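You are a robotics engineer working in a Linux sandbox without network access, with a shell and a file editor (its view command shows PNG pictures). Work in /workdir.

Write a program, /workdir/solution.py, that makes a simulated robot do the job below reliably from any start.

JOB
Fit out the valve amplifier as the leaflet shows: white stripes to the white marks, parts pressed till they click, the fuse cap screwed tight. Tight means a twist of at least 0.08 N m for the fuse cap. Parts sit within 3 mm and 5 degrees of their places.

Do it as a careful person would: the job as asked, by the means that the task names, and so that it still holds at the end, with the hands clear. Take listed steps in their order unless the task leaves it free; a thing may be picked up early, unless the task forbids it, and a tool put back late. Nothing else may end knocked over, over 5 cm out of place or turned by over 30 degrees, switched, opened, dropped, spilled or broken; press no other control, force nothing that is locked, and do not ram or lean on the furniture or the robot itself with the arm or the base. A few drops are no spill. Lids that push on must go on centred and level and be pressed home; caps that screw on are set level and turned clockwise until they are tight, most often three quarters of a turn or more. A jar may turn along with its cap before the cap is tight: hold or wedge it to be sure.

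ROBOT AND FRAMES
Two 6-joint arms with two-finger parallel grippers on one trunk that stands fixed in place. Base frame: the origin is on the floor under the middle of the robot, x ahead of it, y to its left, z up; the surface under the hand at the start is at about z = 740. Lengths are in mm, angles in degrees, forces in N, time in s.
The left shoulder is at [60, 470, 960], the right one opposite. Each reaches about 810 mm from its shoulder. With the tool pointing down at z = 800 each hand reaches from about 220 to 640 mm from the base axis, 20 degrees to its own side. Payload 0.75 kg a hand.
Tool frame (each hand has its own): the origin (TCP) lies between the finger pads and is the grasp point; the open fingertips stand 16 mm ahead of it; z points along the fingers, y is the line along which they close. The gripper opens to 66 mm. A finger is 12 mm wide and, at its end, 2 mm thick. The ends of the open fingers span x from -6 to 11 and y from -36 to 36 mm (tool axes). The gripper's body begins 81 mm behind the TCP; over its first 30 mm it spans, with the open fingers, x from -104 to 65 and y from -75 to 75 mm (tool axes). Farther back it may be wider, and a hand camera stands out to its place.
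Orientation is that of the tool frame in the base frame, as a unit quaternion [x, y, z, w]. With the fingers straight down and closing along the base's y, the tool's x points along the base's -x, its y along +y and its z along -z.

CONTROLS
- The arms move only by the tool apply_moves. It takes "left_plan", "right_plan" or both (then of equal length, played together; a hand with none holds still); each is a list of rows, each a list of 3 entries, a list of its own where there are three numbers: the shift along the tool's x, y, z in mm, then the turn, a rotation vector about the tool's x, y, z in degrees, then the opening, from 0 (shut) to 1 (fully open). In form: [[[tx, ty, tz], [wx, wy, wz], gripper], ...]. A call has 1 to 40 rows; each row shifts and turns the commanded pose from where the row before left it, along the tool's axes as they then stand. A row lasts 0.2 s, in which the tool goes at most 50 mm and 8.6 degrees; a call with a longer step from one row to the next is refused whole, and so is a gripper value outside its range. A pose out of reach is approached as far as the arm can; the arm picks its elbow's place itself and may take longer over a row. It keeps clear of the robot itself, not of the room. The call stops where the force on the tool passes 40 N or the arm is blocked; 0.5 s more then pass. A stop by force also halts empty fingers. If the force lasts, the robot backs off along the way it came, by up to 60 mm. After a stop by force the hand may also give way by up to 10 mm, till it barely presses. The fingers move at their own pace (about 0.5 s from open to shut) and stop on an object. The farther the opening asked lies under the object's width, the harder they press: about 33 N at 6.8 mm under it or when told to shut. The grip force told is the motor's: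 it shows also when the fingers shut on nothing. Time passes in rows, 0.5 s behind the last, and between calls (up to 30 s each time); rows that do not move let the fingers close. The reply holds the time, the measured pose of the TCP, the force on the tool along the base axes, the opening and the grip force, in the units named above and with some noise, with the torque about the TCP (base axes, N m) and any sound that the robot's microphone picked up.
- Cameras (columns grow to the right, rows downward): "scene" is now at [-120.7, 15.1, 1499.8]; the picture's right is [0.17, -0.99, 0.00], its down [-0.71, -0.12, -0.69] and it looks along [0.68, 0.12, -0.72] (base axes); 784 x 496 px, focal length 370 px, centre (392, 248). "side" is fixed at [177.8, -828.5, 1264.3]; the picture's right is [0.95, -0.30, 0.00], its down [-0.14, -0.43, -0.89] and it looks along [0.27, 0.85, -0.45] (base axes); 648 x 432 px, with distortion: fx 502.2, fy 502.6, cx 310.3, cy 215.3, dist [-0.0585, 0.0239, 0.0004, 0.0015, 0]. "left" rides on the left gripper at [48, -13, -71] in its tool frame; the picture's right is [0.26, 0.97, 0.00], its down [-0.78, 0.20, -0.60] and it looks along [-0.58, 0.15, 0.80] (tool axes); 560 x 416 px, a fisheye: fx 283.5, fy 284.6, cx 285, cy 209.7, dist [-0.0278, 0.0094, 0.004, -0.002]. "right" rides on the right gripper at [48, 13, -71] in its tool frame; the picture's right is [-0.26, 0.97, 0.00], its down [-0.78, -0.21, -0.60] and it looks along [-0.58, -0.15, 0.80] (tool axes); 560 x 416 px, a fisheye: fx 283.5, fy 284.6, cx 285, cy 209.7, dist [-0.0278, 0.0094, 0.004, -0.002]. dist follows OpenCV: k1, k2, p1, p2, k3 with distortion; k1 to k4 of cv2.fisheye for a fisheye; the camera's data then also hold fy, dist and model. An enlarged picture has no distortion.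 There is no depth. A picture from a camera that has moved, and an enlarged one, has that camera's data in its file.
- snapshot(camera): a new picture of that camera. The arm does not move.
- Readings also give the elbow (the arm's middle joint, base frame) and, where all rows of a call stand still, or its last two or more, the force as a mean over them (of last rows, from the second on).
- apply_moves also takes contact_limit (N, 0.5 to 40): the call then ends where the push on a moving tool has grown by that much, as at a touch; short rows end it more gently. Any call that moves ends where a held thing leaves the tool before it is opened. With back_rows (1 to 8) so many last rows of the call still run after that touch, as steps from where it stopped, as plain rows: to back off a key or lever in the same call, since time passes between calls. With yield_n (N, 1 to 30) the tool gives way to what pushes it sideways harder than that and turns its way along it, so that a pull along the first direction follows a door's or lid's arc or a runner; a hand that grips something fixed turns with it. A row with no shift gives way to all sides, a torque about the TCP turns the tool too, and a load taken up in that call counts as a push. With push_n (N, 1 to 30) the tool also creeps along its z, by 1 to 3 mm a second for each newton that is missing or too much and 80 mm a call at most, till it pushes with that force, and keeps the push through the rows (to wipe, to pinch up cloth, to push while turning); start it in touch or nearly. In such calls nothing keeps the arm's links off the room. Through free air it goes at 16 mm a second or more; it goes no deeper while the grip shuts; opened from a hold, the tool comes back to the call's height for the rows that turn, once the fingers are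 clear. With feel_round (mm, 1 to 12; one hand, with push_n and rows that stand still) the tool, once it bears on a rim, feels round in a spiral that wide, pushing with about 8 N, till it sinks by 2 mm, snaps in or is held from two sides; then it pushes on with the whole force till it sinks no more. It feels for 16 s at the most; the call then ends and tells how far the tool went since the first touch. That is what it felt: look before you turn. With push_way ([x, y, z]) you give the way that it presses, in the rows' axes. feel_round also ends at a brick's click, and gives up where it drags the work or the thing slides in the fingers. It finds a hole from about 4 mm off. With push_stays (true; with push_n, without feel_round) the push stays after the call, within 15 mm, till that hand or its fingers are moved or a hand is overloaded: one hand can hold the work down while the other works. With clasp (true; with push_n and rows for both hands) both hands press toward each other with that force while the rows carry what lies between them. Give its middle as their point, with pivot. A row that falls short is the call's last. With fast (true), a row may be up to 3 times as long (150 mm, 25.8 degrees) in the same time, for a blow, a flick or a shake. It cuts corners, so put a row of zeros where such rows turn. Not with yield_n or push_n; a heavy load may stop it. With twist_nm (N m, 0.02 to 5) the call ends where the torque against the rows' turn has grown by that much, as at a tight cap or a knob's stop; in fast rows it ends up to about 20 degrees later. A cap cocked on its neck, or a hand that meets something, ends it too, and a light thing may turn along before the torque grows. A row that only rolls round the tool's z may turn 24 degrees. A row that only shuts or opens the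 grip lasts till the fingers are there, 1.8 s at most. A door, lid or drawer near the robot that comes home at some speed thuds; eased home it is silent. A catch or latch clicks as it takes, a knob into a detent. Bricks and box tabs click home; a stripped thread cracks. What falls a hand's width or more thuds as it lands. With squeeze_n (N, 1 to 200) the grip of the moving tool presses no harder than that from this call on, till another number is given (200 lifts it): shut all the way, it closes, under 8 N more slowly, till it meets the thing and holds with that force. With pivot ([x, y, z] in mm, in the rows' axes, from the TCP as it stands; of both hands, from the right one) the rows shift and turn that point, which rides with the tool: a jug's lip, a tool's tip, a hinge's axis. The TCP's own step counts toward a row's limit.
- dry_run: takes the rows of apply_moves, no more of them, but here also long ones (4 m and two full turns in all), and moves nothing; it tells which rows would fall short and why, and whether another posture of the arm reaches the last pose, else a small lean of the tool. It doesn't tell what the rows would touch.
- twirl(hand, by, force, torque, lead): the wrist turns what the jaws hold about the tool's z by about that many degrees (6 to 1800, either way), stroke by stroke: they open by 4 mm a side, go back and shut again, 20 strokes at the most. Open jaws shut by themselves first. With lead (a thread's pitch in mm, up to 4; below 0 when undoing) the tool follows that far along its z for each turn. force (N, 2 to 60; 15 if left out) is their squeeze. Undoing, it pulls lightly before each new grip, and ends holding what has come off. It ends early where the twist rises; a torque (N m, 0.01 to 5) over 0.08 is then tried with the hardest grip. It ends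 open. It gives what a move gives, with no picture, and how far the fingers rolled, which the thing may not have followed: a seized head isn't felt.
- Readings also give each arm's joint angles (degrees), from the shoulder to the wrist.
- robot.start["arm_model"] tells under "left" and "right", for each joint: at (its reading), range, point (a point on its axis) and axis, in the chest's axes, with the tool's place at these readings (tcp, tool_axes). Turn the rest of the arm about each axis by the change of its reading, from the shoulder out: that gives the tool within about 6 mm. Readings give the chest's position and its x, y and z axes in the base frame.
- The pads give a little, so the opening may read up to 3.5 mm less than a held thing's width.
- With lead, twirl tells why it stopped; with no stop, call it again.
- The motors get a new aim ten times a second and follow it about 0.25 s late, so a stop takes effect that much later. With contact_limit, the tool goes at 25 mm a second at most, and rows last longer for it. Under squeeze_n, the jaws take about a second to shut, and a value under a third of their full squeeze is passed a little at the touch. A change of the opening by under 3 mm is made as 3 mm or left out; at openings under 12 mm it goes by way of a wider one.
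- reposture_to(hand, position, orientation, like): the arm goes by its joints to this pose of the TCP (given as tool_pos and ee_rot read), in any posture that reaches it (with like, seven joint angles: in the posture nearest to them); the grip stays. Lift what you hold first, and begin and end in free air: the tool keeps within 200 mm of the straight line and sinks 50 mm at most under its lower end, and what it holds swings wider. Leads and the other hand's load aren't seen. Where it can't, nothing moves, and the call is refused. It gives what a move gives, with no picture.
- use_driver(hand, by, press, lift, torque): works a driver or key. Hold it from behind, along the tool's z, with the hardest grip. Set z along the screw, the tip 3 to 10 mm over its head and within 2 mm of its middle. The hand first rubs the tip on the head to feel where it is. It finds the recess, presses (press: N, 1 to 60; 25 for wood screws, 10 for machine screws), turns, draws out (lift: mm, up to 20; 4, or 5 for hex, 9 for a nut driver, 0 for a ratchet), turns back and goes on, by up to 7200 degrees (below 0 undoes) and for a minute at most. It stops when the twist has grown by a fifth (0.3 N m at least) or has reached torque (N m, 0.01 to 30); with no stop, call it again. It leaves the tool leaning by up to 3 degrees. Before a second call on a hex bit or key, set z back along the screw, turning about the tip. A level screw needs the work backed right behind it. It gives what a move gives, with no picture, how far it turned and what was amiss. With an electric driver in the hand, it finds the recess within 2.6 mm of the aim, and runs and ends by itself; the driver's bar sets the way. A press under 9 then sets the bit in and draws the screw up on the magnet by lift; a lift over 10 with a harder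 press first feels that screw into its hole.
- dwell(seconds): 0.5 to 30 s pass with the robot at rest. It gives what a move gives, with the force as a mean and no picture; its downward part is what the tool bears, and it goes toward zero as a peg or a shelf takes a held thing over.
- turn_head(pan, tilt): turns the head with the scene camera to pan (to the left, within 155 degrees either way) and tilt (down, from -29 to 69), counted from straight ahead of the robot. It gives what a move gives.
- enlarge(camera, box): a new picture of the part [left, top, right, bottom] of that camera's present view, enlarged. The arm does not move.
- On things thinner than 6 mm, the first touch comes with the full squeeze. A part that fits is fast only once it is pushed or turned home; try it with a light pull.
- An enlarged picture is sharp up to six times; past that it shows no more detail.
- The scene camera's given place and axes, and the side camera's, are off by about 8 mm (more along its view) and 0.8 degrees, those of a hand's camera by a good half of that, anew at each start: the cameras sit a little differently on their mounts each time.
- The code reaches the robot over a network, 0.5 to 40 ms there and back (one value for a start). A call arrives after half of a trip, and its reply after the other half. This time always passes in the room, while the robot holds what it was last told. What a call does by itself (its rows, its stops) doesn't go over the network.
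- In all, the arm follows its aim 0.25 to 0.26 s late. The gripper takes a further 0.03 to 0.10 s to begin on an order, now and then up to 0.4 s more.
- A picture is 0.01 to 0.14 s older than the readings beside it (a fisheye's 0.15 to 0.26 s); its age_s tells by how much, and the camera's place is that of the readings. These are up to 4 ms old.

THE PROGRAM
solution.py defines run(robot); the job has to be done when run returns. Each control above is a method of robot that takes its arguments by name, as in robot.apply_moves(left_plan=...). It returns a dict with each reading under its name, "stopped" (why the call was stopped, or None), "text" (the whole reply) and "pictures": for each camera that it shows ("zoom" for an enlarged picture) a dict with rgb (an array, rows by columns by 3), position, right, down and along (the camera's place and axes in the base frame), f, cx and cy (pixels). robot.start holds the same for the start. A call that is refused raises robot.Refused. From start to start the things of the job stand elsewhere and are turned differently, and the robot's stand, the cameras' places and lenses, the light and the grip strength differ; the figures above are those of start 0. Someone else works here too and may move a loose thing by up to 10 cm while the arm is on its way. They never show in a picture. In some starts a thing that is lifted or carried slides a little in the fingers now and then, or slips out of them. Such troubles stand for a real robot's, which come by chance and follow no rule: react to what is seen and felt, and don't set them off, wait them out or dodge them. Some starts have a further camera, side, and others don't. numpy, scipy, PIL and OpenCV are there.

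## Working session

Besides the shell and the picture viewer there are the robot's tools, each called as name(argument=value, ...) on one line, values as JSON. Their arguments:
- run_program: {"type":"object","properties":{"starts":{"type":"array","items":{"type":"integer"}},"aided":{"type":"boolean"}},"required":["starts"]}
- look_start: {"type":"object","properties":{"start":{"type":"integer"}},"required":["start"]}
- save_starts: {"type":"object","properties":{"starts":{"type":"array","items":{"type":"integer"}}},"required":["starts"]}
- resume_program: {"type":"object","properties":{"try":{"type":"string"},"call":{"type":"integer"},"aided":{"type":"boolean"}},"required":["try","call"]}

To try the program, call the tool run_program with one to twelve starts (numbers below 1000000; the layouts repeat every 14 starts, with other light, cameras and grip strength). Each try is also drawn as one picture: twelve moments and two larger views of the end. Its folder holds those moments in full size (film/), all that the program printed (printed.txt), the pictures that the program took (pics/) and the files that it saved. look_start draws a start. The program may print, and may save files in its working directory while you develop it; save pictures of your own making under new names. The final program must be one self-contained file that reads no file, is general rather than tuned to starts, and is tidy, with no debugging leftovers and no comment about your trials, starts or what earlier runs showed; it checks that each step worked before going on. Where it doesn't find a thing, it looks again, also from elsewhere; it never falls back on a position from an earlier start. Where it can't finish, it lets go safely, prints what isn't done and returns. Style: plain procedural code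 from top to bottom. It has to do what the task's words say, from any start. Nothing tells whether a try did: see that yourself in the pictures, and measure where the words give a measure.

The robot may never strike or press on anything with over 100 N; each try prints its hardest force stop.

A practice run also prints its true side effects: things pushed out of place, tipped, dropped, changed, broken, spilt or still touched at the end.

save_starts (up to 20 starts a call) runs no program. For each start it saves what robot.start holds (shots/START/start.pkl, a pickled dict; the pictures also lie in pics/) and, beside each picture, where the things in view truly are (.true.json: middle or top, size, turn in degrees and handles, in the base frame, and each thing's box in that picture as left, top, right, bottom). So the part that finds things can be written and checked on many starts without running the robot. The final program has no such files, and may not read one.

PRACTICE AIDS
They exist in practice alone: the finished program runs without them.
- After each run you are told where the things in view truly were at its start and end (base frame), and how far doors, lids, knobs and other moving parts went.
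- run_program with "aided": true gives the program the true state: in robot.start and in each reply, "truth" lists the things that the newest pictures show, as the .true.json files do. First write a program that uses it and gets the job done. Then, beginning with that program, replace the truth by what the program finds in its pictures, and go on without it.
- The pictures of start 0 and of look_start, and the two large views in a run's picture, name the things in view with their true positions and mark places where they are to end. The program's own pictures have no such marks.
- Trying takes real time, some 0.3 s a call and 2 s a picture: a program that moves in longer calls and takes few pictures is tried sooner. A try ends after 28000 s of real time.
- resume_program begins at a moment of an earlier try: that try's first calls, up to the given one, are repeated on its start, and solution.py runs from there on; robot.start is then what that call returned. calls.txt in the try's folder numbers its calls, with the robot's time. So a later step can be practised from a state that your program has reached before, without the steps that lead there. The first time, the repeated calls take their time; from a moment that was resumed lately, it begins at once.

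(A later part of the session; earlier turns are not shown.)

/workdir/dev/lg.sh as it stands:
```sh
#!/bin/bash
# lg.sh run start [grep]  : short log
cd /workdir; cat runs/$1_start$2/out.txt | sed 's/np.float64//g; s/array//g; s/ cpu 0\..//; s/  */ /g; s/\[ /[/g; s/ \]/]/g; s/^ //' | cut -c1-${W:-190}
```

```bash
cd /workdir; W=200 sh dev/lg.sh 046 311
```

```text
6.3 #7 fit v2 scene find_chassis score 0.25 sup 141 moved [0.4 22.1 0. -0. -0. -0.3]
6.3 #7 fit v2 scene find_chassis score 0.20 sup 123 moved [-21.1 -20.6 0. -0. -0. -2.4]
6.3 #7 fit v2 scene find_chassis score 0.90 sup 564 moved [-0.4 1.3 0. 0. 0. 0.1]
6.3 #7 fit v2 scene find_chassis score 0.20 sup 126 moved [20.1 -18.7 0. -0. 0. 1.3]
6.3 #7 fit v2 scene camera_sighting score 0.86 sup 540 moved [0. -0. 0.1 0.4 -0.5 -0.3]
6.3 #7 fit v2 scene camera_sighting score 0.86 sup 542 moved [-0. 0.1 -0.1 0.1 -0.1 -0.1]
9.2 #9 fit v3 left camera_sighting score 0.83 sup 78 moved [5. 0.6 -4.8 -0.2 -0.2 0.6]
9.2 #9 fit v3 left camera_sighting score 0.86 sup 81 moved [0.1 0.1 -0.1 0.2 -0.2 0.4]
10.4 #11 fit v4 left camera_sighting score 0.85 sup 78 moved [-0.3 0.1 0.5 0. 0.2 -0.2]
10.4 #11 fit v4 left camera_sighting score 0.85 sup 78 moved [0. -0. -0. -0. 0.2 -0.]
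14.3 #13 fit v5 left camera_sighting score 0.80 sup 509 moved [-8.1 -7.1 -1.4 -2.6 -2.4 2.]
14.3 #13 fit v5 left camera_sighting score 0.80 sup 509 moved [-0. 0. -0. -0. -0. -0.]
19.7 #15 fit v6 left camera_sighting score 0.84 sup 566 moved [-0. -0.5 -1.1 -0.4 0.1 0.]
19.7 #15 fit v6 left camera_sighting score 0.84 sup 566 moved [0. -0. -0. -0. -0. 0.]
25.1 #17 fit v7 left camera_sighting score 0.79 sup 426 moved [1.5 0.6 1.9 0.3 -0.2 -0.2]
25.1 #17 fit v7 left camera_sighting score 0.79 sup 426 moved [0. 0. -0. -0. -0. -0.]
31.0 #19 fit v8 left camera_sighting score 0.89 sup 365 moved [0.2 0. -0.1 -0. -0.5 -0.]
31.0 #19 fit v8 left camera_sighting score 0.89 sup 365 moved [0. -0. 0. -0. -0. -0.]
36.1 #21 fit v9 left camera_sighting score 0.79 sup 485 moved [0.5 -0.7 -0.2 0. -0.2 -0.]
36.1 #21 fit v9 left camera_sighting score 0.79 sup 485 moved [0. 0. -0. 0. -0. 0.]
41.1 #24 fit v10 right camera_sighting score 0.79 sup 76 moved [4.6 1.8 -9.1 -0. -0.1 0.4]
41.1 #24 fit v10 right camera_sighting score 0.82 sup 78 moved [-0. 0.1 -0.1 0.1 -0. 0.4]
42.5 #26 fit v11 right camera_sighting score 0.88 sup 90 moved [-2.5 -1.7 6.6 -0. 0.2 -0.7]
42.5 #26 fit v11 right camera_sighting score 0.89 sup 91 moved [0.1 -0.1 -0.1 -0.2 0.2 -0.2]
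47.3 #28 fit v12 right camera_sighting score 0.85 sup 573 moved [16.7 -0.8 -6.7 1.8 -3.3 -1.3]
47.3 #28 fit v12 right camera_sighting score 0.85 sup 573 moved [-0. 0. -0. 0. -0. -0.]
53.2 #30 fit v13 right camera_sighting score 0.88 sup 413 moved [0.2 -0.2 -0.4 0.1 -0.1 -0.2]
53.2 #30 fit v13 right camera_sighting score 0.88 sup 413 moved [0. 0. -0. 0. -0. -0.]
58.6 #32 fit v14 right camera_sighting score 0.84 sup 514 moved [-0.8 -0.2 0.4 0.1 -0. 0.1]
58.6 #32 fit v14 right camera_sighting score 0.84 sup 514 moved [-0. 0. -0. -0. -0. 0.]
64.9 #34 fit v15 right camera_sighting score 0.89 sup 500 moved [-0.3 0.9 0.1 0.2 -0.2 0.]
64.9 #34 fit v15 right camera_sighting score 0.89 sup 500 moved [0. 0. 0. 0. -0. -0.]
70.2 #36 fit v16 right camera_sighting score 0.84 sup 497 moved [1. 0.9 -0.5 0. 0.1 -0.]
70.2 #36 fit v16 right camera_sighting score 0.84 sup 497 moved [0. 0. -0. 0. 0. 0.]
75.8 #38 fit v17 scene camera_sighting score 0.85 sup 539 moved [10.7 -0.1 0.1 0.4 -0.7 0.3]
75.8 #38 fit v17 scene camera_sighting score 0.86 sup 539 moved [-0. 0. -0. 0. 0. 0.]
75.8 #44 survey 24s 15 of 15 transfo/s85(568,-346) capacit/l86(681,-250) capacit/l70(679,-182) fuse ca/s68(627,-335) black k/s79(306,-299) brown-b/s58(648,456) large v/l61(594,392) large v/l56(641,249
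104.2 #46 choose_handles [] [('left', ([-105., -18., 12.]), 0, 0.3), ('right', ([105., -18., 12.]), 39, 1.2)]
117.6 #52 drag pulls [-4. -0.4] [0. 0.] F [-3.3 1.7 2.3] [-7.8 -5.1 3.7] [28.9, 28.9] [560.6 60.3 -90.7]
118.7 #53 drag pulls [-4.1 -0.2] [-0.1 -0.1] F [21.5 -6.1 -2.6] [20.4 9.9 -8.9] [28.9, 28.9] [540.4 56.6 -90.8]
120.0 #54 drag pulls [-4.3 -0.2] [0.1 -0.2] F [21. -6.8 -4.5] [22.2 8.9 -5.6] [28.9, 28.9] [520.2 53.8 -90.4]
121.2 #55 drag pulls [-4.5 -0.1] [-0. -0.2] F [19.1 -7.1 -8.4] [17.5 7.2 -3.8] [28.9, 28.9] [500.3 51. -90.6]
122.3 #56 drag pulls [-4.8 0.] [-0.2 -0.1] F [19.6 -4.8 -3.1] [17.3 5.8 -5.8] [28.9, 28.9] [481.6 48.4 -90.7]
123.7 #57 drag pulls [-4.9 0.1] [-0.2 -0.2] F [20.7 -7. 0.3] [18.4 6.6 -4.1] [28.9, 28.9] [460.4 45.8 -90.7]
124.8 #58 drag pulls [-5.1 0.2] [-0.4 -0.2] F [17.9 -3.2 0.6] [16.4 5.5 -5.6] [28.9, 28.9] [440.7 43.5 -90.8]
126.1 #59 drag pulls [-5.3 0.3] [-0.3 -0.2] F [18.8 -6.4 0.5] [15.3 5.8 -6.5] [28.9, 28.9] [421.5 41.6 -90.5]
127.2 #60 drag pulls [-5.7 0.4] [-0.4 -0.2] F [19.8 -6.1 -0.8] [14.9 1.2 -0.6] [28.9, 28.9] [403.5 39.8 -90.5]
128.3 #61 drag pulls [-6.1 0.4] [-0.3 -0.2] F [19. -1.4 -0.5] [16.1 1.5 -2.1] [28.9, 28.9] [385.3 38.5 -90.3]
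129.4 #62 drag pulls [-6.5 0.6] [-0.5 -0.2] F [18.3 -3.3 -1.] [16.8 3.4 -4.1] [28.9, 28.9] [367.5 37.2 -90.4]
130.8 #63 drag pulls [-6.5 0.7] [-0.4 -0.2] F [15.3 -1.9 0.4] [16.2 0.8 -5.1] [28.9, 28.9] [346.1 36.5 -90.]
131.7 #64 drag [] (([346.1, 36.5, 788. , -0. , -0. , -90.]), [28.9, 28.9])
144.6 #71 fit v24 scene check_chassis score 0.87 sup 591 moved [-1.1 -0.7 0. 0. 0. -0.]
144.6 #71 check_chassis [] ((1.5), ([345.3, 37.7, 788. , -0. , -0. , -90.]))
144.6 #77 survey 18s 15 of 15 transfo/s85(568,-346) capacit/l86(681,-250) capacit/l70(679,-182) fuse ca/s68(627,-335) black k/s79(306,-299) brown-b/s58(648,456) large v/l57(593,391) large v/l55(642,24
144.6 #77 ======== JOB 0 transformer cover
144.6 #77 CHECKPOINT job 0
144.6 #77 make_room [] 
169.5 #79 look_closely v31 transformer cover standing 96/96s moved [-1. 1. 3.] 0
177.4 #85 close_on ['right', (58.0), 0] (True, 57.4)
179.1 #86 pick_up [] ('transformer cover', 'right', 'z40 t-24 turn-0', 'cost 12.2', False, ([566.9, -345.8, 748.2]), 'q', ([16.2, 30.2, 97. , -12.3, 30.1, 24.3]))
191.5 #91 set_down ['right'] [290. -169.6 740.]
191.5 #91 make_room [] 
201.0 #94 look_closely v32 transformer cover standing 88/88s moved [3. -5. -0.] 0
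207.3 #98 close_on ['left', (58.0), 0] (True, 57.4)
209.2 #99 pick_up [] ('transformer cover', 'left', 'z40 t-30 turn-0', 'cost 3.9', True, ([292.7, -174.7, 739.9]), 'q', ([67. , 64.3, 34.2, 13.5, 54.7, -27.9]))
209.2 #99 CHECKPOINT taken
213.9 #100 line_up ['left'] ('z40 t-30 turn0', 'q', ([36.5, 43.8, 57.8, 17.9, 103. , -143.1]))
213.9 #101 fit v33 left chassis_fit score 0.81 sup 142 moved [1. -0.1 -0.4 -0.2 -0.3 -0.]
213.9 #103 fit v35 scene chassis_fit score 0.88 sup 350 moved [-0. -0. 0. 0. -0.1 -0.1]
213.9 #103 fit v34 left load_seen score 0.45 sup 75 moved [0.1 -0.1 0.6 -0.2 0.2 0.5]
213.9 #103 LOAD views 2 foot [-4.9 -0.6 67.8] lean [0.7 0.2] change [0.1 -0.1 0.6 -0.2 0.2 0.5]
221.3 #109 bear_down ['left', 47.5, 0] (([-1.2, 0.2, 47.2, -0.3, 0.2, 0.1]), 'F', ([-4. , 3.7, 0.2]), 'w', 57.4)
221.3 #109 sinks_past ['left', 51] True
221.3 #110 fit v36 left chassis_fit score 0.78 sup 138 moved [1.2 -0.2 -0.5 -0.2 -0.2 0.]
221.3 #112 fit v38 scene chassis_fit score 0.87 sup 347 moved [-0. -0. 0. 0. -0.1 -0.]
221.3 #112 fit v37 left load_seen score 0.44 sup 76 moved [0.1 -0.9 -1.6 -1. -0. 0.3]
221.3 #112 LOAD views 2 foot [-1.2 -0.5 45.6] lean [0.1 1.3] change [0.1 -0.9 -1.6 -1. -0. 0.3]
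221.3 #113 fit v39 left chassis_fit score 0.79 sup 138 moved [-0.2 0.7 0.7 0.2 -0.1 -0.]
221.3 #115 fit v41 scene chassis_fit score 0.87 sup 347 moved [-0. -0. 0. 0. -0.1 -0.1]
221.3 #115 fit v40 left load_seen score 0.46 sup 80 moved [-0.3 -0. 0.1 -0.1 0.1 -0.6]
221.3 #115 LOAD views 2 foot [-0.4 -0.4 45.7] lean [0.2 0.7] change [-0.3 -0. 0.1 -0.1 0.1 -0.6]
229.4 #121 bear_down ['left', 36.5, 0] (([0.7, -0.1, 36.4, -0.1, -0.3, -0.1]), 'F', ([0.4, 0. , 1.7]), 'w', 57.4)
229.4 #121 sinks_past ['left', 40] True
229.4 #122 fit v42 left chassis_fit score 0.78 sup 146 moved [-0.1 0.6 0.9 0. -0.1 -0.]
229.4 #124 fit v44 scene chassis_fit score 0.87 sup 346 moved [-0. 0. -0. 0. -0.1 -0.1]
229.4 #124 fit v43 left load_seen score 0.44 sup 77 moved [-0.1 0.1 1. -0.3 -0.1 -0.5]
229.4 #124 LOAD views 2 foot [0.5 0. 37.3] lean [-0.4 0.3] change [-0.1 0.1 1. -0.3 -0.1 -0.5]
234.9 #125 bear_down ['left', -2] (([1.3, -0.9, -0.8, -0.4, 0. , -0.2]), 'F', ([-2. , 1.2, 3.1]), 'w', 57.4)
235.9 #126 bear_down ['left', (-1.3), 0] (([1.3, -0.5, -0.7, -0.3, 0.1, 0.1]), 'F', ([3.6, -3. , -4.5]), 'w', 57.4)
235.9 #126 press_home ['left'] 
238.4 #129 fit v45 left seat_error score 0.63 sup 63 moved [1.6 0.8 1. 0.3 -0.2 0.]
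238.4 #129 seat_error ['left'] 1.00
238.4 #129 ======== JOB 1 fuse
238.4 #129 CHECKPOINT job 1
238.4 #129 make_room [] 
248.7 #132 fit v46 right fuse_in_stand score 0.75 sup 78 moved [1. 0.3 -1. 0. 0. 0.]
248.7 #132 look_closely v46 fuse standing 49/70s moved [1. 0. -1.] 0
258.1 #139 close_on ['right', (6.0), 0] (True, 4.9)
260.0 #140 pick_up [] ('fuse', 'right', 'z31 t-0 turn-150', 'cost 0.3', True, ([561.7, -189.6, 747.]), 'q', ([29.8, 56.4, 45.5, -0.2, 78.5, -90.4]))
260.0 #140 CHECKPOINT taken
263.8 #141 line_up ['right'] ('z29 t0 turn-150', 'q', ([48.5, 39.9, 67.2, 0.1, 72.7, 18.2]))
263.8 #142 fit v47 right chassis_fit score 0.79 sup 142 moved [0.3 0.5 -0.8 0.4 -0. -0.1]
263.8 #144 fit v49 scene chassis_fit score 0.87 sup 415 moved [-0. 0.1 -0.1 0. 0. 0.]
263.8 #144 fit v48 right load_seen score 0.71 sup 34 moved [0.7 -0.6 1.8 -0.1 0.2 0.]
263.8 #144 LOAD views 2 foot [-2.2 -2.4 40.8] lean [0.5 0.3] change [0.7 -0.6 1.8 -0.1 0.2 0.]
267.9 #146 bear_down ['right', 16.5, 0] (([-0.1, 0.4, 17.3, -0.2, 0. , -0.]), 'F', ([0.9, 1.1, 3.4]), 'w', 5.3)
267.9 #146 sinks_past ['right', 20] True
267.9 #147 fit v50 right chassis_fit score 0.82 sup 154 moved [0.1 0.5 -0.5 0.2 0.1 -0.1]
267.9 #149 fit v52 scene chassis_fit score 0.86 sup 407 moved [-0. 0.1 -0.2 0.1 0. 0.]
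267.9 #149 fit v51 right load_seen score 0.82 sup 31 moved [-0. 0.1 -0.7 -0.5 -0.1 -0.]
267.9 #149 LOAD views 2 foot [0. 0.5 16.8] lean [-0.2 0.6] change [-0. 0.1 -0.7 -0.5 -0.1 -0.]
271.7 #150 bear_down ['right', -2] (([-0.2, 0.4, 1.1, 0.3, -0.1, -0.]), 'F', ([-2.1, -2.6, 8.8]), 'w', 5.3)
273.0 #151 bear_down ['right', (-3.9), 4] (([-0.2, 0.5, 1.1, 0.1, 0. , -0.]), 'F', ([-3.9, -3.5, 17.1]), 'w', 5.3)
273.9 #152 bear_down ['right', (0.6), 0] (([-0.4, 0.3, 1.1, -0.1, 0.2, -0.]), 'F', ([2.1, 2.2, 8.9]), 'w', 5.3)
273.9 #152 press_home ['right'] 
276.4 #155 fit v53 right seat_error score 0.80 sup 17 moved [-0.1 0.2 2.6 -0.3 -0.1 -0.]
276.4 #155 seat_error ['right'] 2.56
276.4 #155 ======== JOB 2 fuse cap
276.4 #155 CHECKPOINT job 2
276.4 #155 make_room [] 
280.0 #157 look_closely v54 fuse cap standing 60/60s 38/38i moved [1. -0. 1.] 1
287.4 #162 close_on ['right', (26.0), 0] (True, 24.3)
289.1 #163 pick_up [] ('fuse cap', 'right', 'z15 t-0 turn45', 'cost 0.4', True, ([628.5, -336. , 748.6]), 'q', ([13.5, 59.4, 42.2, -1.2, 77.5, 58.6]))
289.1 #163 CHECKPOINT taken
292.1 #164 line_up ['right'] ('z16 t0 turn45', 'q', ([47.8, 39.7, 68.8, 0. , 71.4, 122.5]))
292.1 #165 fit v55 right chassis_fit score 0.82 sup 168 moved [-0. 0.3 -0.7 0.1 0. -0.1]
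292.1 #167 fit v57 scene chassis_fit score 0.87 sup 411 moved [-0.1 0.1 -0.2 0.1 0. 0.1]
292.1 #167 fit v56 right load_seen score 0.62 sup 41 moved [-0.4 -0.1 -1.3 -0.6 -0.2 0.]
292.1 #167 LOAD views 2 foot [-1.1 2.4 33.6] lean [-0.5 0.2] change [-0.4 -0.1 -1.3 -0.6 -0.2 0.]
299.1 #173 bear_down ['right', 16.5, 0] (([-0.4, 0.5, 15.7, 0.2, 0. , -0.1]), 'F', ([-6.9, -7.4, 0.4]), 'w', 24.3)
299.1 #173 sinks_past ['right', 20] True
299.1 #174 fit v58 right chassis_fit score 0.83 sup 146 moved [-0.2 0.7 -0.5 0.2 0.1 -0.2]
299.1 #176 fit v60 scene chassis_fit score 0.87 sup 394 moved [-0.1 0.1 -0.2 0.1 0. 0.1]
299.1 #176 fit v59 right load_seen score 0.66 sup 44 moved [-0. 0.1 0.1 0.1 -0.1 -0.]
299.1 #176 LOAD views 2 foot [-0.5 -0.3 15.6] lean [0.2 -0.1] change [-0. 0.1 0.1 0.1 -0.1 -0.]
302.1 #177 bear_down ['right', 4] (([0.6, -0.3, 5.7, -0. , -0.1, 0.1]), 'F', ([-1.6, -1. , 6.8]), 'w', 24.3)
303.0 #178 bear_down ['right', (5.2), 0] (([0.5, -0.1, 5.7, -0.2, 0. , 0.]), 'F', ([-11.7, -11.1, 3.]), 'w', 24.3)
303.0 #178 press_home ['right'] 
305.5 #181 fit v61 right seat_error score 0.70 sup 33 moved [0.7 0.2 -0.1 0.6 1.2 0.]
305.5 #181 seat_error ['right'] -0.06
305.5 #181 CHECKPOINT tighten
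314.3 #183 fit v62 right chassis_fit score 0.82 sup 162 moved [-0.2 0.7 -0.6 0.1 -0.2 -0.]
336.5 #190 stroke False [(24.3, (145.0), [-0.12, 0.19, 0.0])]
360.1 #197 stroke False [(24.7, (145.0), [0.21, -0.16, 0.06])]
380.8 #201 stroke False [(25.1, (145.0), [-0.15, 0.22, 0.04])]
390.7 #205 TEXT apply_moves stopped in row 31 (right hand): the torque grew by the amount asked; the commanded pose is now the measured one stopped in row 31 (right hand): the torque grew by the amoun
399.6 #206 stroke True [(24.3, (78.0), [0.19, -0.14, 0.02])]
408.2 #210 TEXT apply_moves stopped in row 3 (right hand): the torque grew by the amount asked; the commanded pose is now the measured one stopped in row 3 (right hand): the torque grew by the amount 
409.8 #211 stroke True [(24.3, (-143.0), [0.13, -0.1, -0.04])]
412.3 #213 tighten [] [0.19, -0.08, 0.02, 0.01, -0.04, -0.02]
412.3 #213 ======== JOB 3 capacitor
412.3 #213 CHECKPOINT job 3
412.3 #213 make_room [] 
418.0 #215 look_closely v63 capacitor lying 80/72l 54/49l moved [-3. 2. 3.] 2
424.2 #219 close_on ['right', (30.0)] (True, 28.5)
426.1 #220 pick_up [] ('capacitor', 'right', 'z19 t-120 turn81', 'cost 1.3', False, ([678. , -248.8, 764.8]), 'q', ([15.7, 60.9, 44.5, 23. , 51. , -64.1])) cpu 1.4
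426.1 #221 fit v64 right load_seen score 0.73 sup 58 moved [0.3 -0.5 -0.1 -0.1 -0.1 -0.]
426.1 #221 lies_as_it_did ['right'] (True, (0.73), 'z19 t-120 turn81')
432.5 #223 fit v65 scene show score 0.81 sup 76 moved [-1.5 2.1 -1.2 -0.2 0.4 0.]
432.5 #223 plan_handover ['right'] ('z47 t-6 turn-0', 'cost 1.4', ([417.1, 25.3, 1094.8]))
438.7 #225 fit v66 right load_seen score 0.77 sup 61 moved [-0. 0. 0. -0.1 -0.2 0.]
438.7 #225 lies_as_it_did ['right'] (True, (0.77), 'z19 t-120 turn81')
442.4 #227 fit v67 left hand_over score 0.88 sup 39 moved [-1.9 -0.2 -1.2 0.7 0.8 0.]
448.1 #230 close_on ['left', (30.0)] (True, 28.5)
454.3 #233 CHECKPOINT taken
458.1 #234 line_up ['left'] ('z45 t-6 turn0', 'q', ([52.5, 48.3, 50.5, 0.8, 75.1, -7.3]))
458.1 #235 fit v68 left chassis_fit score 0.87 sup 196 moved [0.3 0.9 0.2 -0.1 -0.1 -0.]
458.1 #237 fit v70 scene chassis_fit score 0.88 sup 427 moved [0.2 0.1 0. 0. 0. 0.1]
458.1 #237 fit v69 left load_seen score 0.73 sup 100 moved [0.5 0.6 1. -0. -0.5 -0.]
458.1 #237 LOAD views 2 foot [0.2 1.6 30.2] lean [0.1 -0.7] change [0.5 0.6 1. -0. -0.5 -0.]
465.6 #243 bear_down ['left', 8.5, 0] (([-0.2, -0.3, 9.4, -0.3, 0.1, -0.2]), 'F', ([-2.1, 2.6, 3.7]), 'w', 28.5)
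465.6 #243 sinks_past ['left', 12] True
465.6 #244 fit v71 left chassis_fit score 0.88 sup 184 moved [0.3 0.4 0.2 -0.1 -0.1 -0.]
465.6 #246 fit v73 scene chassis_fit score 0.88 sup 425 moved [0.2 0.1 0. 0. 0. 0.1]
465.6 #246 fit v72 left load_seen score 0.85 sup 93 moved [-0.3 0.5 0.3 0.3 0.2 0.]
465.6 #246 LOAD views 2 foot [-0. -0. 9.7] lean [-0.1 0.1] change [-0.3 0.5 0.3 0.3 0.2 0.]
468.5 #247 bear_down ['left', -2] (([0.3, -1.2, 5.4, -0.5, -0.1, -0.2]), 'F', ([-1.3, 0.4, 8.3]), 'w', 28.5)
469.8 #248 bear_down ['left', (0.4), 5] (([0.4, -1.2, 3.4, -0.4, -0.2, -0.1]), 'F', ([6. , -6.7, 14.7]), 'w', 28.5)
< truncated lines 179-802 >
...0.4 -0.2 -0.9 -0.5]
1850.0 #971 fit v346 right load_seen score 0.28 sup 34 moved [0. 0.2 -0.2 -0. 0.1 2.9]
1850.0 #971 fit v346 right load_seen score 0.28 sup 34 moved [0.1 0.1 -0.1 -0.1 -0.1 -2.3]
1850.0 #971 fit v346 right load_seen score 0.27 sup 33 moved [0.1 0.3 -0.2 0.3 0.5 -1.8]
1850.0 #971 fit v346 right load_seen score 0.58 sup 71 moved [-0. 0.1 -0.1 0.1 0.3 5.8]
1850.0 #971 fit v346 right load_seen score 0.59 sup 71 moved [-0. 0. -0. 0. 0.2 -0.1]
1850.0 #971 fit v346 right load_seen score 0.58 sup 70 moved [-0.1 0.5 -0.4 0.6 0.6 -5.9]
1850.0 #971 fit v346 right load_seen score 0.27 sup 32 moved [0.1 0.5 -0.5 0.4 -0. -0.2]
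1850.0 #971 fit v346 right load_seen score 0.28 sup 34 moved [0. 0.2 -0.2 0.2 0.4 -0.4]
1850.0 #971 fit v346 right load_seen score 0.23 sup 29 moved [0. -0. -0. -0.1 0.1 0.9]
1850.0 #971 fit v346 right load_seen score 0.24 sup 32 moved [0.2 0.1 -0.1 -0. 0.1 -0.5]
1850.0 #971 fit v346 right load_seen score 0.30 sup 43 moved [0.1 0.2 -0.2 0.5 0.3 -0.1]
1850.0 #971 fit v346 right load_seen score 0.28 sup 40 moved [0.3 0.3 -0.4 0. 0.2 -5.4]
1850.0 #971 fit v346 right load_seen score 0.26 sup 39 moved [0.1 0.1 -0.2 0.3 0.3 5.]
1850.0 #971 fit v346 right load_seen score 0.27 sup 42 moved [0.6 0.3 -0.6 0.7 -0.9 0.2]
1850.0 #971 fit v346 right load_seen score 0.24 sup 36 moved [0.1 0. -0.2 -0.8 0.6 -4.6]
1850.0 #971 fit v346 right load_seen score 0.23 sup 37 moved [-0. -0.1 0. -0. 0.5 3.]
1850.0 #971 fit v346 right load_seen score 0.24 sup 38 moved [0.1 0. -0.2 0.2 -0. -1.9]
1850.0 #971 twist -0.8
1850.0 #971 LOAD views 2 foot [0.3 -0.2 8.1] lean [0.4 0.3] change [-0.1 -0.1 0. -0.1 0.4 -0.4]
1853.7 #972 bear_down ['right', -2] (([-0.3, 0.1, 1.6, 0.1, -0.1, 0.2]), 'F', ([1.3, 2.6, 8.5]), 'w', 32.7)
1853.7 #973 TEXT apply_moves None heard: snap
1855.0 #973 bear_down ['right', (-3.4), 5] (([0. , 0.3, 0.3, -0.1, 0. , -0.]), 'F', ([-0.2, 3. , 15.7]), 'w', 32.7)
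1855.9 #974 bear_down ['right', (-0.2), 5] (([0. , 0.2, 0.3, -0.1, 0. , 0.1]), 'F', ([0.3, -2.4, 11.]), 'w', 32.7)
1855.9 #974 press_home ['right'] heard: snap
1858.4 #976 ======== JOB 13 grey knob
1858.4 #976 CHECKPOINT job 13
1858.4 #976 make_room [] 
1863.4 #978 look_closely v348 grey knob standing 73/48s 72/48s 72/48s moved [-0. -0. 2.] 0
1870.4 #982 close_on ['right', (25.0), 0] (True, 23.9)
1872.1 #983 pick_up [] ('grey knob', 'right', 'z12 t-18 turn-150', 'cost 2.2', True, ([468.2, -385.2, 749.9]), 'q', ([17.3, 22.7, 115.4, -23.1, 31.1, 60.9])) cpu 1.4
1872.1 #983 CHECKPOINT taken
1877.4 #984 line_up ['right'] ('z13 t-18 turn-150', 'q', ([73.7, 55.9, 43.3, -13.3, 68.4, 47.4]))
1877.4 #985 fit v349 right chassis_fit score 0.84 sup 179 moved [0.6 0. -1.2 -0.1 -0.1 -0.2]
1877.4 #987 fit v351 scene chassis_fit score 0.77 sup 38 moved [-0. 0.1 -0.6 -0.1 -0.1 -0.]
1877.4 #987 fit v350 right load_seen score 0.71 sup 59 moved [-0.5 1.2 -0.2 0.2 0. -0.2]
1877.4 #987 fit v350 right load_seen score 0.36 sup 31 moved [-0.1 -0.1 -0. -0.4 -0.1 1.1]
1877.4 #987 fit v350 right load_seen score 0.38 sup 32 moved [0. -0. 0. -0.3 -0.2 -2.7]
1877.4 #987 fit v350 right load_seen score 0.39 sup 32 moved [0. -0. 0. -0.3 -0.2 -1.5]
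1877.4 #987 fit v350 right load_seen score 0.41 sup 33 moved [-0. 0. -0. -0.1 -0. 3.6]
1877.4 #987 fit v350 right load_seen score 0.38 sup 32 moved [-0. -0.1 0. -0.3 -0. 0.4]
1877.4 #987 fit v350 right load_seen score 0.40 sup 33 moved [-0. -0. 0. -0. -0. 0.5]
1877.4 #987 fit v350 right load_seen score 0.38 sup 31 moved [-0. -0. 0. -0. -0. -0.6]
1877.4 #987 fit v350 right load_seen score 0.40 sup 33 moved [-0. 0. -0. 0.2 -0.1 -0.1]
1877.4 #987 fit v350 right load_seen score 0.41 sup 33 moved [-0. 0. -0. 0.2 -0.1 -2.6]
1877.4 #987 fit v350 right load_seen score 0.40 sup 32 moved [-0.1 0. -0.1 0. 0.1 2.8]
1877.4 #987 fit v350 right load_seen score 0.40 sup 32 moved [-0.1 0.1 -0. 0.7 1.3 2.8]
1877.4 #987 fit v350 right load_seen score 0.71 sup 58 moved [-0.1 0. -0.1 -0. 0.2 5.8]
1877.4 #987 fit v350 right load_seen score 0.71 sup 58 moved [-0. 0. -0. 0. 0.1 -0.1]
1877.4 #987 fit v350 right load_seen score 0.71 sup 59 moved [-0. 0. -0. 0. 0. -6.]
1877.4 #987 fit v350 right load_seen score 0.37 sup 33 moved [-0.1 0. -0.1 -0. 0.2 -2.4]
1877.4 #987 fit v350 right load_seen score 0.38 sup 35 moved [-0.1 0.1 -0.1 -0. 0.3 3.9]
1877.4 #987 fit v350 right load_seen score 0.38 sup 35 moved [-0.1 0.1 -0.1 -0. 0.3 -1.8]
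1877.4 #987 fit v350 right load_seen score 0.34 sup 30 moved [-0. 0. 0. -0. 0.1 -0.3]
1877.4 #987 fit v350 right load_seen score 0.35 sup 32 moved [-0. -0. 0. -0.2 0.2 7.3]
1877.4 #987 fit v350 right load_seen score 0.36 sup 34 moved [-0.1 0. 0. -0. 0.3 2.7]
1877.4 #987 fit v350 right load_seen score 0.36 sup 34 moved [-0.1 0. 0. 0. 0.2 -2.8]
1877.4 #987 fit v350 right load_seen score 0.35 sup 32 moved [-0. -0. 0. -0.1 0.1 -6.1]
1877.4 #987 fit v350 right load_seen score 0.33 sup 29 moved [-0. -0. 0. -0.1 0.3 2.9]
1877.4 #987 fit v350 right load_seen score 0.33 sup 29 moved [-0. -0. 0. -0. 0.2 0.1]
1877.4 #987 fit v350 right load_seen score 0.37 sup 31 moved [-0. -0. 0. 0. 0.2 2.6]
1877.4 #987 twist -0.3
1877.4 #987 LOAD views 2 foot [-2.2 -0.8 29.5] lean [0. -0.4] change [-0.6 1.2 -0.2 0.2 0.1 -0.2]
1885.8 #993 bear_down ['right', 9.5, 0] (([0.7, -1. , 7.3, 0.1, -0.2, 0.1]), 'F', ([-0.6, -4.3, 3.2]), 'w', 23.9)
1885.8 #993 sinks_past ['right', 13] True
1885.8 #994 fit v352 right chassis_fit score 0.82 sup 117 moved [0.6 -0. -1.2 -0.3 0. -0.1]
1885.8 #996 fit v354 scene chassis_fit score 0.83 sup 28 moved [0. -0.2 0.6 0.2 -0.1 -0.]
1885.8 #996 fit v353 right load_seen score 0.71 sup 59 moved [0.1 -0.1 0.1 -0.1 -0.2 0.]
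1885.8 #996 fit v353 right load_seen score 0.39 sup 34 moved [-0. 0. -0. -0.2 0. 1.]
1885.8 #996 fit v353 right load_seen score 0.41 sup 35 moved [-0. 0. -0. -0.2 -0. -0.2]
1885.8 #996 fit v353 right load_seen score 0.40 sup 35 moved [0.1 -0. 0.1 -0.3 -0.2 -0.6]
1885.8 #996 fit v353 right load_seen score 0.42 sup 36 moved [0. -0. 0. -0.1 -0. 0.9]
1885.8 #996 fit v353 right load_seen score 0.41 sup 36 moved [0.1 -0. 0.1 -0.2 -0.1 -0.4]
1885.8 #996 fit v353 right load_seen score 0.42 sup 36 moved [0.1 -0. 0.1 -0. -0. -2.3]
1885.8 #996 fit v353 right load_seen score 0.41 sup 35 moved [0. -0. 0. 0.1 -0. 0.1]
1885.8 #996 fit v353 right load_seen score 0.42 sup 36 moved [0. -0. 0. 0.2 -0. 0.8]
1885.8 #996 fit v353 right load_seen score 0.42 sup 36 moved [0. -0. 0. 0.3 -0.1 0.6]
1885.8 #996 fit v353 right load_seen score 0.42 sup 35 moved [0. 0. 0. 0.2 -0. 2.3]
1885.8 #996 fit v353 right load_seen score 0.42 sup 35 moved [0. 0. -0. 0.1 0.1 3.7]
1885.8 #996 fit v353 right load_seen score 0.71 sup 59 moved [-0. 0. -0. 0. 0. 5.9]
1885.8 #996 fit v353 right load_seen score 0.71 sup 59 moved [-0. 0. -0. -0. -0. 0.]
1885.8 #996 fit v353 right load_seen score 0.71 sup 59 moved [0. 0. -0. 0. -0.1 -5.9]
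1885.8 #996 fit v353 right load_seen score 0.42 sup 37 moved [-0. -0. 0.1 0.1 0.1 -2.2]
1885.8 #996 fit v353 right load_seen score 0.39 sup 34 moved [0. -0. 0. 0.1 0.1 -0.5]
1885.8 #996 fit v353 right load_seen score 0.40 sup 36 moved [0. -0. 0. 0. 0. -0.]
1885.8 #996 fit v353 right load_seen score 0.38 sup 34 moved [0. -0. 0. 0. 0. -3.3]
1885.8 #996 fit v353 right load_seen score 0.37 sup 33 moved [0. -0. 0. -0.1 0.1 -0.2]
1885.8 #996 fit v353 right load_seen score 0.37 sup 34 moved [-0. -0.1 0.1 -0. 0.2 1.4]
1885.8 #996 fit v353 right load_seen score 0.37 sup 34 moved [-0. -0.1 0.1 -0.1 0.1 -0.6]
1885.8 #996 fit v353 right load_seen score 0.37 sup 33 moved [-0. -0.1 0.1 -0.1 0.1 -0.7]
1885.8 #996 fit v353 right load_seen score 0.37 sup 31 moved [-0. -0. 0. -0.1 0.2 2.2]
1885.8 #996 fit v353 right load_seen score 0.39 sup 33 moved [-0.1 -0. 0.1 0. 0.2 1.1]
1885.8 #996 fit v353 right load_seen score 0.38 sup 32 moved [-0.1 -0.1 0.1 -0. 0.2 1.2]
1885.8 #996 twist 0.1
1885.8 #996 LOAD views 2 foot [0.7 -1.1 7.1] lean [-0.5 -0.2] change [0.1 -0.1 0.1 -0.1 -0.2 0.]
1889.2 #997 bear_down ['right', -2] (([-0.1, -0.7, 2.6, -0. , -0.2, 0.1]), 'F', ([-3.2, -2.6, 12.7]), 'w', 23.9)
1890.5 #998 bear_down ['right', (-2.4), 5] (([-0.2, -0.5, 2.4, -0.5, 0.4, -0.2]), 'F', ([-3.7, -8.3, 18.1]), 'w', 23.9)
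1890.5 #999 TEXT apply_moves None heard: snap
1891.8 #999 bear_down ['right', (-2.6), 10] (([0.4, -0.7, 1.2, -1. , 0.3, -0.3]), 'F', ([-2.1, -12.3, 20.4]), 'w', 23.9)
1892.7 #1000 bear_down ['right', (0.7), 5] (([0.3, -0.8, 1. , -0.9, 0.1, -0.2]), 'F', ([-2.9, -14.6, 6.6]), 'w', 23.9)
1892.7 #1000 press_home ['right'] heard: snap
1895.0 #1002 ======== JOB 14 grey knob
1895.0 #1002 CHECKPOINT job 14
1895.0 #1002 make_room [] 
1900.1 #1004 look_closely v355 grey knob standing 80/80s 80/80s 80/80s moved [0. 0. 1.] 0
1908.1 #1009 close_on ['right', (25.0), 0] (True, 23.6)
1910.0 #1010 pick_up [] ('grey knob', 'right', 'z12 t-12 turn165', 'cost 0.5', True, ([494.9, -160.7, 749.6]), 'q', ([39.3, 50. , 61.7, -11.4, 73.1, 117.5])) cpu 1.2
1910.0 #1010 CHECKPOINT taken
1913.9 #1011 line_up ['right'] ('z11 t-12 turn165', 'q', ([68.4, 33.3, 84.7, -13.8, 61.3, 90.1]))
1913.9 #1012 fit v356 right chassis_fit score 0.87 sup 115 moved [0.6 0.5 -0.8 0.1 -0.1 -0.1]
1913.9 #1014 fit v358 scene chassis_fit score 0.89 sup 99 moved [-0.2 0.6 -0.9 -0. -0.2 0.1]
1913.9 #1014 fit v357 right load_seen score 0.72 sup 90 moved [0.2 -0.2 -0.7 0.1 0.1 0.]
1913.9 #1014 fit v357 right load_seen score 0.35 sup 45 moved [0.1 -0.1 0.1 0.1 -0.4 -1.2]
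1913.9 #1014 fit v357 right load_seen score 0.35 sup 45 moved [0.1 -0.1 0.2 0.2 -0.4 1.3]
1913.9 #1014 fit v357 right load_seen score 0.35 sup 44 moved [0.1 -0.1 0.1 0.1 -0.4 -0.1]
1913.9 #1014 fit v357 right load_seen score 0.34 sup 43 moved [0.1 -0.2 0.2 -0.3 -0.3 2.8]
1913.9 #1014 fit v357 right load_seen score 0.34 sup 43 moved [0.1 -0.2 0.2 -0.2 -0.3 3.3]
1913.9 #1014 fit v357 right load_seen score 0.36 sup 44 moved [0. -0.1 0.1 -0.3 -0.3 1.2]
1913.9 #1014 fit v357 right load_seen score 0.35 sup 43 moved [0. -0.2 0.1 -0.4 -0.3 -0.2]
1913.9 #1014 fit v357 right load_seen score 0.38 sup 46 moved [0. -0.2 0.1 -0.4 -0.1 1.6]
1913.9 #1014 fit v357 right load_seen score 0.37 sup 46 moved [0. -0.1 0.1 -0.3 -0.2 -1.1]
1913.9 #1014 fit v357 right load_seen score 0.39 sup 49 moved [-0. -0.1 0.1 -0.3 -0. 0.7]
1913.9 #1014 fit v357 right load_seen score 0.72 sup 90 moved [-0. -0. 0. 0.1 0.1 11.8]
1913.9 #1014 fit v357 right load_seen score 0.72 sup 90 moved [-0. 0. 0. 0.1 0.1 5.9]
1913.9 #1014 fit v357 right load_seen score 0.72 sup 90 moved [0. 0. -0. 0. 0. -0.]
1913.9 #1014 fit v357 right load_seen score 0.72 sup 90 moved [-0. 0. -0. 0.1 -0. -5.9]
1913.9 #1014 fit v357 right load_seen score 0.73 sup 91 moved [0. 0. -0.1 -0.2 0. -11.9]
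1913.9 #1014 fit v357 right load_seen score 0.41 sup 52 moved [-0.2 -0.2 0.2 -0.2 0.1 -3.8]
1913.9 #1014 fit v357 right load_seen score 0.38 sup 49 moved [-0.1 -0.1 0.1 -0.3 0.2 1.9]
1913.9 #1014 fit v357 right load_seen score 0.44 sup 57 moved [-0.1 -0.1 0.1 -0.4 0.3 4.8]
1913.9 #1014 fit v357 right load_seen score 0.45 sup 58 moved [-0.1 -0.1 0.1 -0.4 0.2 -0.8]
1913.9 #1014 fit v357 right load_seen score 0.45 sup 59 moved [-0.1 -0. 0.1 -0.3 0.2 -6.]
1913.9 #1014 fit v357 right load_seen score 0.38 sup 47 moved [-0.1 -0.1 0.1 -0.4 0.3 1.]
1913.9 #1014 fit v357 right load_seen score 0.37 sup 46 moved [-0.1 -0. 0.1 -0.4 0.3 -4.8]
1913.9 #1014 fit v357 right load_seen score 0.37 sup 45 moved [-0.2 -0. 0.1 -0.4 0.5 0.2]
1913.9 #1014 fit v357 right load_seen score 0.37 sup 43 moved [-0.2 -0. 0.1 -0.3 0.4 0.9]
1913.9 #1014 fit v357 right load_seen score 0.38 sup 44 moved [-0.1 0. 0.1 -0.2 0.5 -1.9]
1913.9 #1014 twist -0.1
1913.9 #1014 LOAD views 2 foot [-3. -0.3 31.2] lean [0.1 -0.1] change [0.2 -0.2 -0.7 0.1 0.1 0.]
1918.5 #1016 bear_down ['right', 9.5, 0] (([0.4, -0.8, 8.4, -0.1, 0.1, 0.2]), 'F', ([0.9, 2.1, 3.5]), 'w', 23.6)
1918.5 #1016 sinks_past ['right', 13] True
1918.5 #1017 fit v359 right chassis_fit score 0.83 sup 85 moved [0.9 0.4 -0.8 -0. -0. -0.2]
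1918.5 #1019 fit v361 scene chassis_fit score 0.90 sup 99 moved [-0.1 0.6 -0.9 -0. -0.3 0.1]
1918.5 #1019 fit v360 right load_seen score 0.72 sup 90 moved [-0.1 -0.1 0.1 -0.1 0. -0.1]
1918.5 #1019 fit v360 right load_seen score 0.33 sup 41 moved [0.1 -0. 0.1 0.2 -0.4 2.5]
1918.5 #1019 fit v360 right load_seen score 0.35 sup 44 moved [0.1 -0. 0.1 0.4 -0.4 2.2]
1918.5 #1019 fit v360 right load_seen score 0.32 sup 40 moved [0.1 -0.1 0.1 0. -0.4 2.5]
1918.5 #1019 fit v360 right load_seen score 0.31 sup 39 moved [0.1 -0.1 0.2 -0.1 -0.4 -0.6]
1918.5 #1019 fit v360 right load_seen score 0.32 sup 40 moved [0.1 -0.1 0.2 -0.2 -0.4 -1.9]
1918.5 #1019 fit v360 right load_seen score 0.32 sup 39 moved [0.1 -0.1 0.1 -0.2 -0.4 0.1]
1918.5 #1019 fit v360 right load_seen score 0.32 sup 40 moved [0.1 -0.1 0.1 -0.2 -0.3 1.4]
1918.5 #1019 fit v360 right load_seen score 0.34 sup 41 moved [0.1 -0.1 0.1 -0.2 -0.3 1.6]
1918.5 #1019 fit v360 right load_seen score 0.35 sup 43 moved [0. -0.1 0.1 -0.3 -0.3 3.5]
1918.5 #1019 fit v360 right load_seen score 0.35 sup 43 moved [0. -0.1 0.1 -0.2 -0.3 -1.6]
1918.5 #1019 fit v360 right load_seen score 0.71 sup 89 moved [-0. -0. 0.1 0.2 0.1 11.8]
1918.5 #1019 fit v360 right load_seen score 0.71 sup 89 moved [-0. -0. 0. 0.2 0.1 5.9]
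1918.5 #1019 fit v360 right load_seen score 0.72 sup 89 moved [-0. 0. 0. 0.1 0. 0.]
1918.5 #1019 fit v360 right load_seen score 0.71 sup 89 moved [-0. 0. 0. 0.2 -0.1 -5.8]
1918.5 #1019 fit v360 right load_seen score 0.70 sup 87 moved [0.1 -0. -0.1 -0.2 -0.2 -11.7]
1918.5 #1019 fit v360 right load_seen score 0.46 sup 58 moved [-0.2 -0.2 0.3 -0.2 0. -11.7]
1918.5 #1019 fit v360 right load_seen score 0.36 sup 47 moved [-0. -0.1 0.1 -0.4 0.1 5.2]
1918.5 #1019 fit v360 right load_seen score 0.39 sup 50 moved [-0.1 -0.1 0.1 -0.3 0.2 1.7]
1918.5 #1019 fit v360 right load_seen score 0.40 sup 51 moved [-0.2 -0.1 0.2 -0.5 0.2 3.4]
1918.5 #1019 fit v360 right load_seen score 0.39 sup 51 moved [-0.1 -0.1 0.2 -0.5 0.2 -2.3]
1918.5 #1019 fit v360 right load_seen score 0.37 sup 47 moved [-0.2 -0.1 0.2 -0.4 0.2 -3.2]
1918.5 #1019 fit v360 right load_seen score 0.36 sup 45 moved [-0.2 -0.1 0.2 -0.4 0.2 -9.1]
1918.5 #1019 fit v360 right load_seen score 0.32 sup 38 moved [-0.2 -0. 0.1 -0.4 0.3 -1.8]
1918.5 #1019 fit v360 right load_seen score 0.40 sup 42 moved [-0.2 -0. 0.2 -0.2 0.4 3.6]
1918.5 #1019 fit v360 right load_seen score 0.39 sup 41 moved [-0.2 0. 0.2 -0.2 0.4 -2.1]
1918.5 #1019 twist 0.2
1918.5 #1019 LOAD views 2 foot [0.1 -0.8 8.4] lean [0.1 0.] change [-0.1 -0.1 0.1 -0. 0. -0.]
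1922.2 #1020 bear_down ['right', -2] (([-0.2, -0.4, 1.7, 0.3, 0.2, 0.2]), 'F', ([-0.2, 1.3, 12.7]), 'w', 23.6)
1922.2 #1021 TEXT apply_moves None heard: snap
1923.5 #1021 bear_down ['right', (-3.3), 5] (([0. , -0.5, 1. , -0.3, 0.5, -0.3]), 'F', ([-0.6, -0.5, 19.1]), 'w', 23.6)
1924.4 #1022 bear_down ['right', (0.5), 5] (([0. , -0.6, 0.9, -0.5, 0.3, -0.2]), 'F', ([-2.6, -8.3, 9.3]), 'w', 23.6)
1924.4 #1022 press_home ['right'] heard: snap
1932.5 #1027 PRINT The amplifier is fitted out.
1932.5 #1027 END cpu 464.75
```

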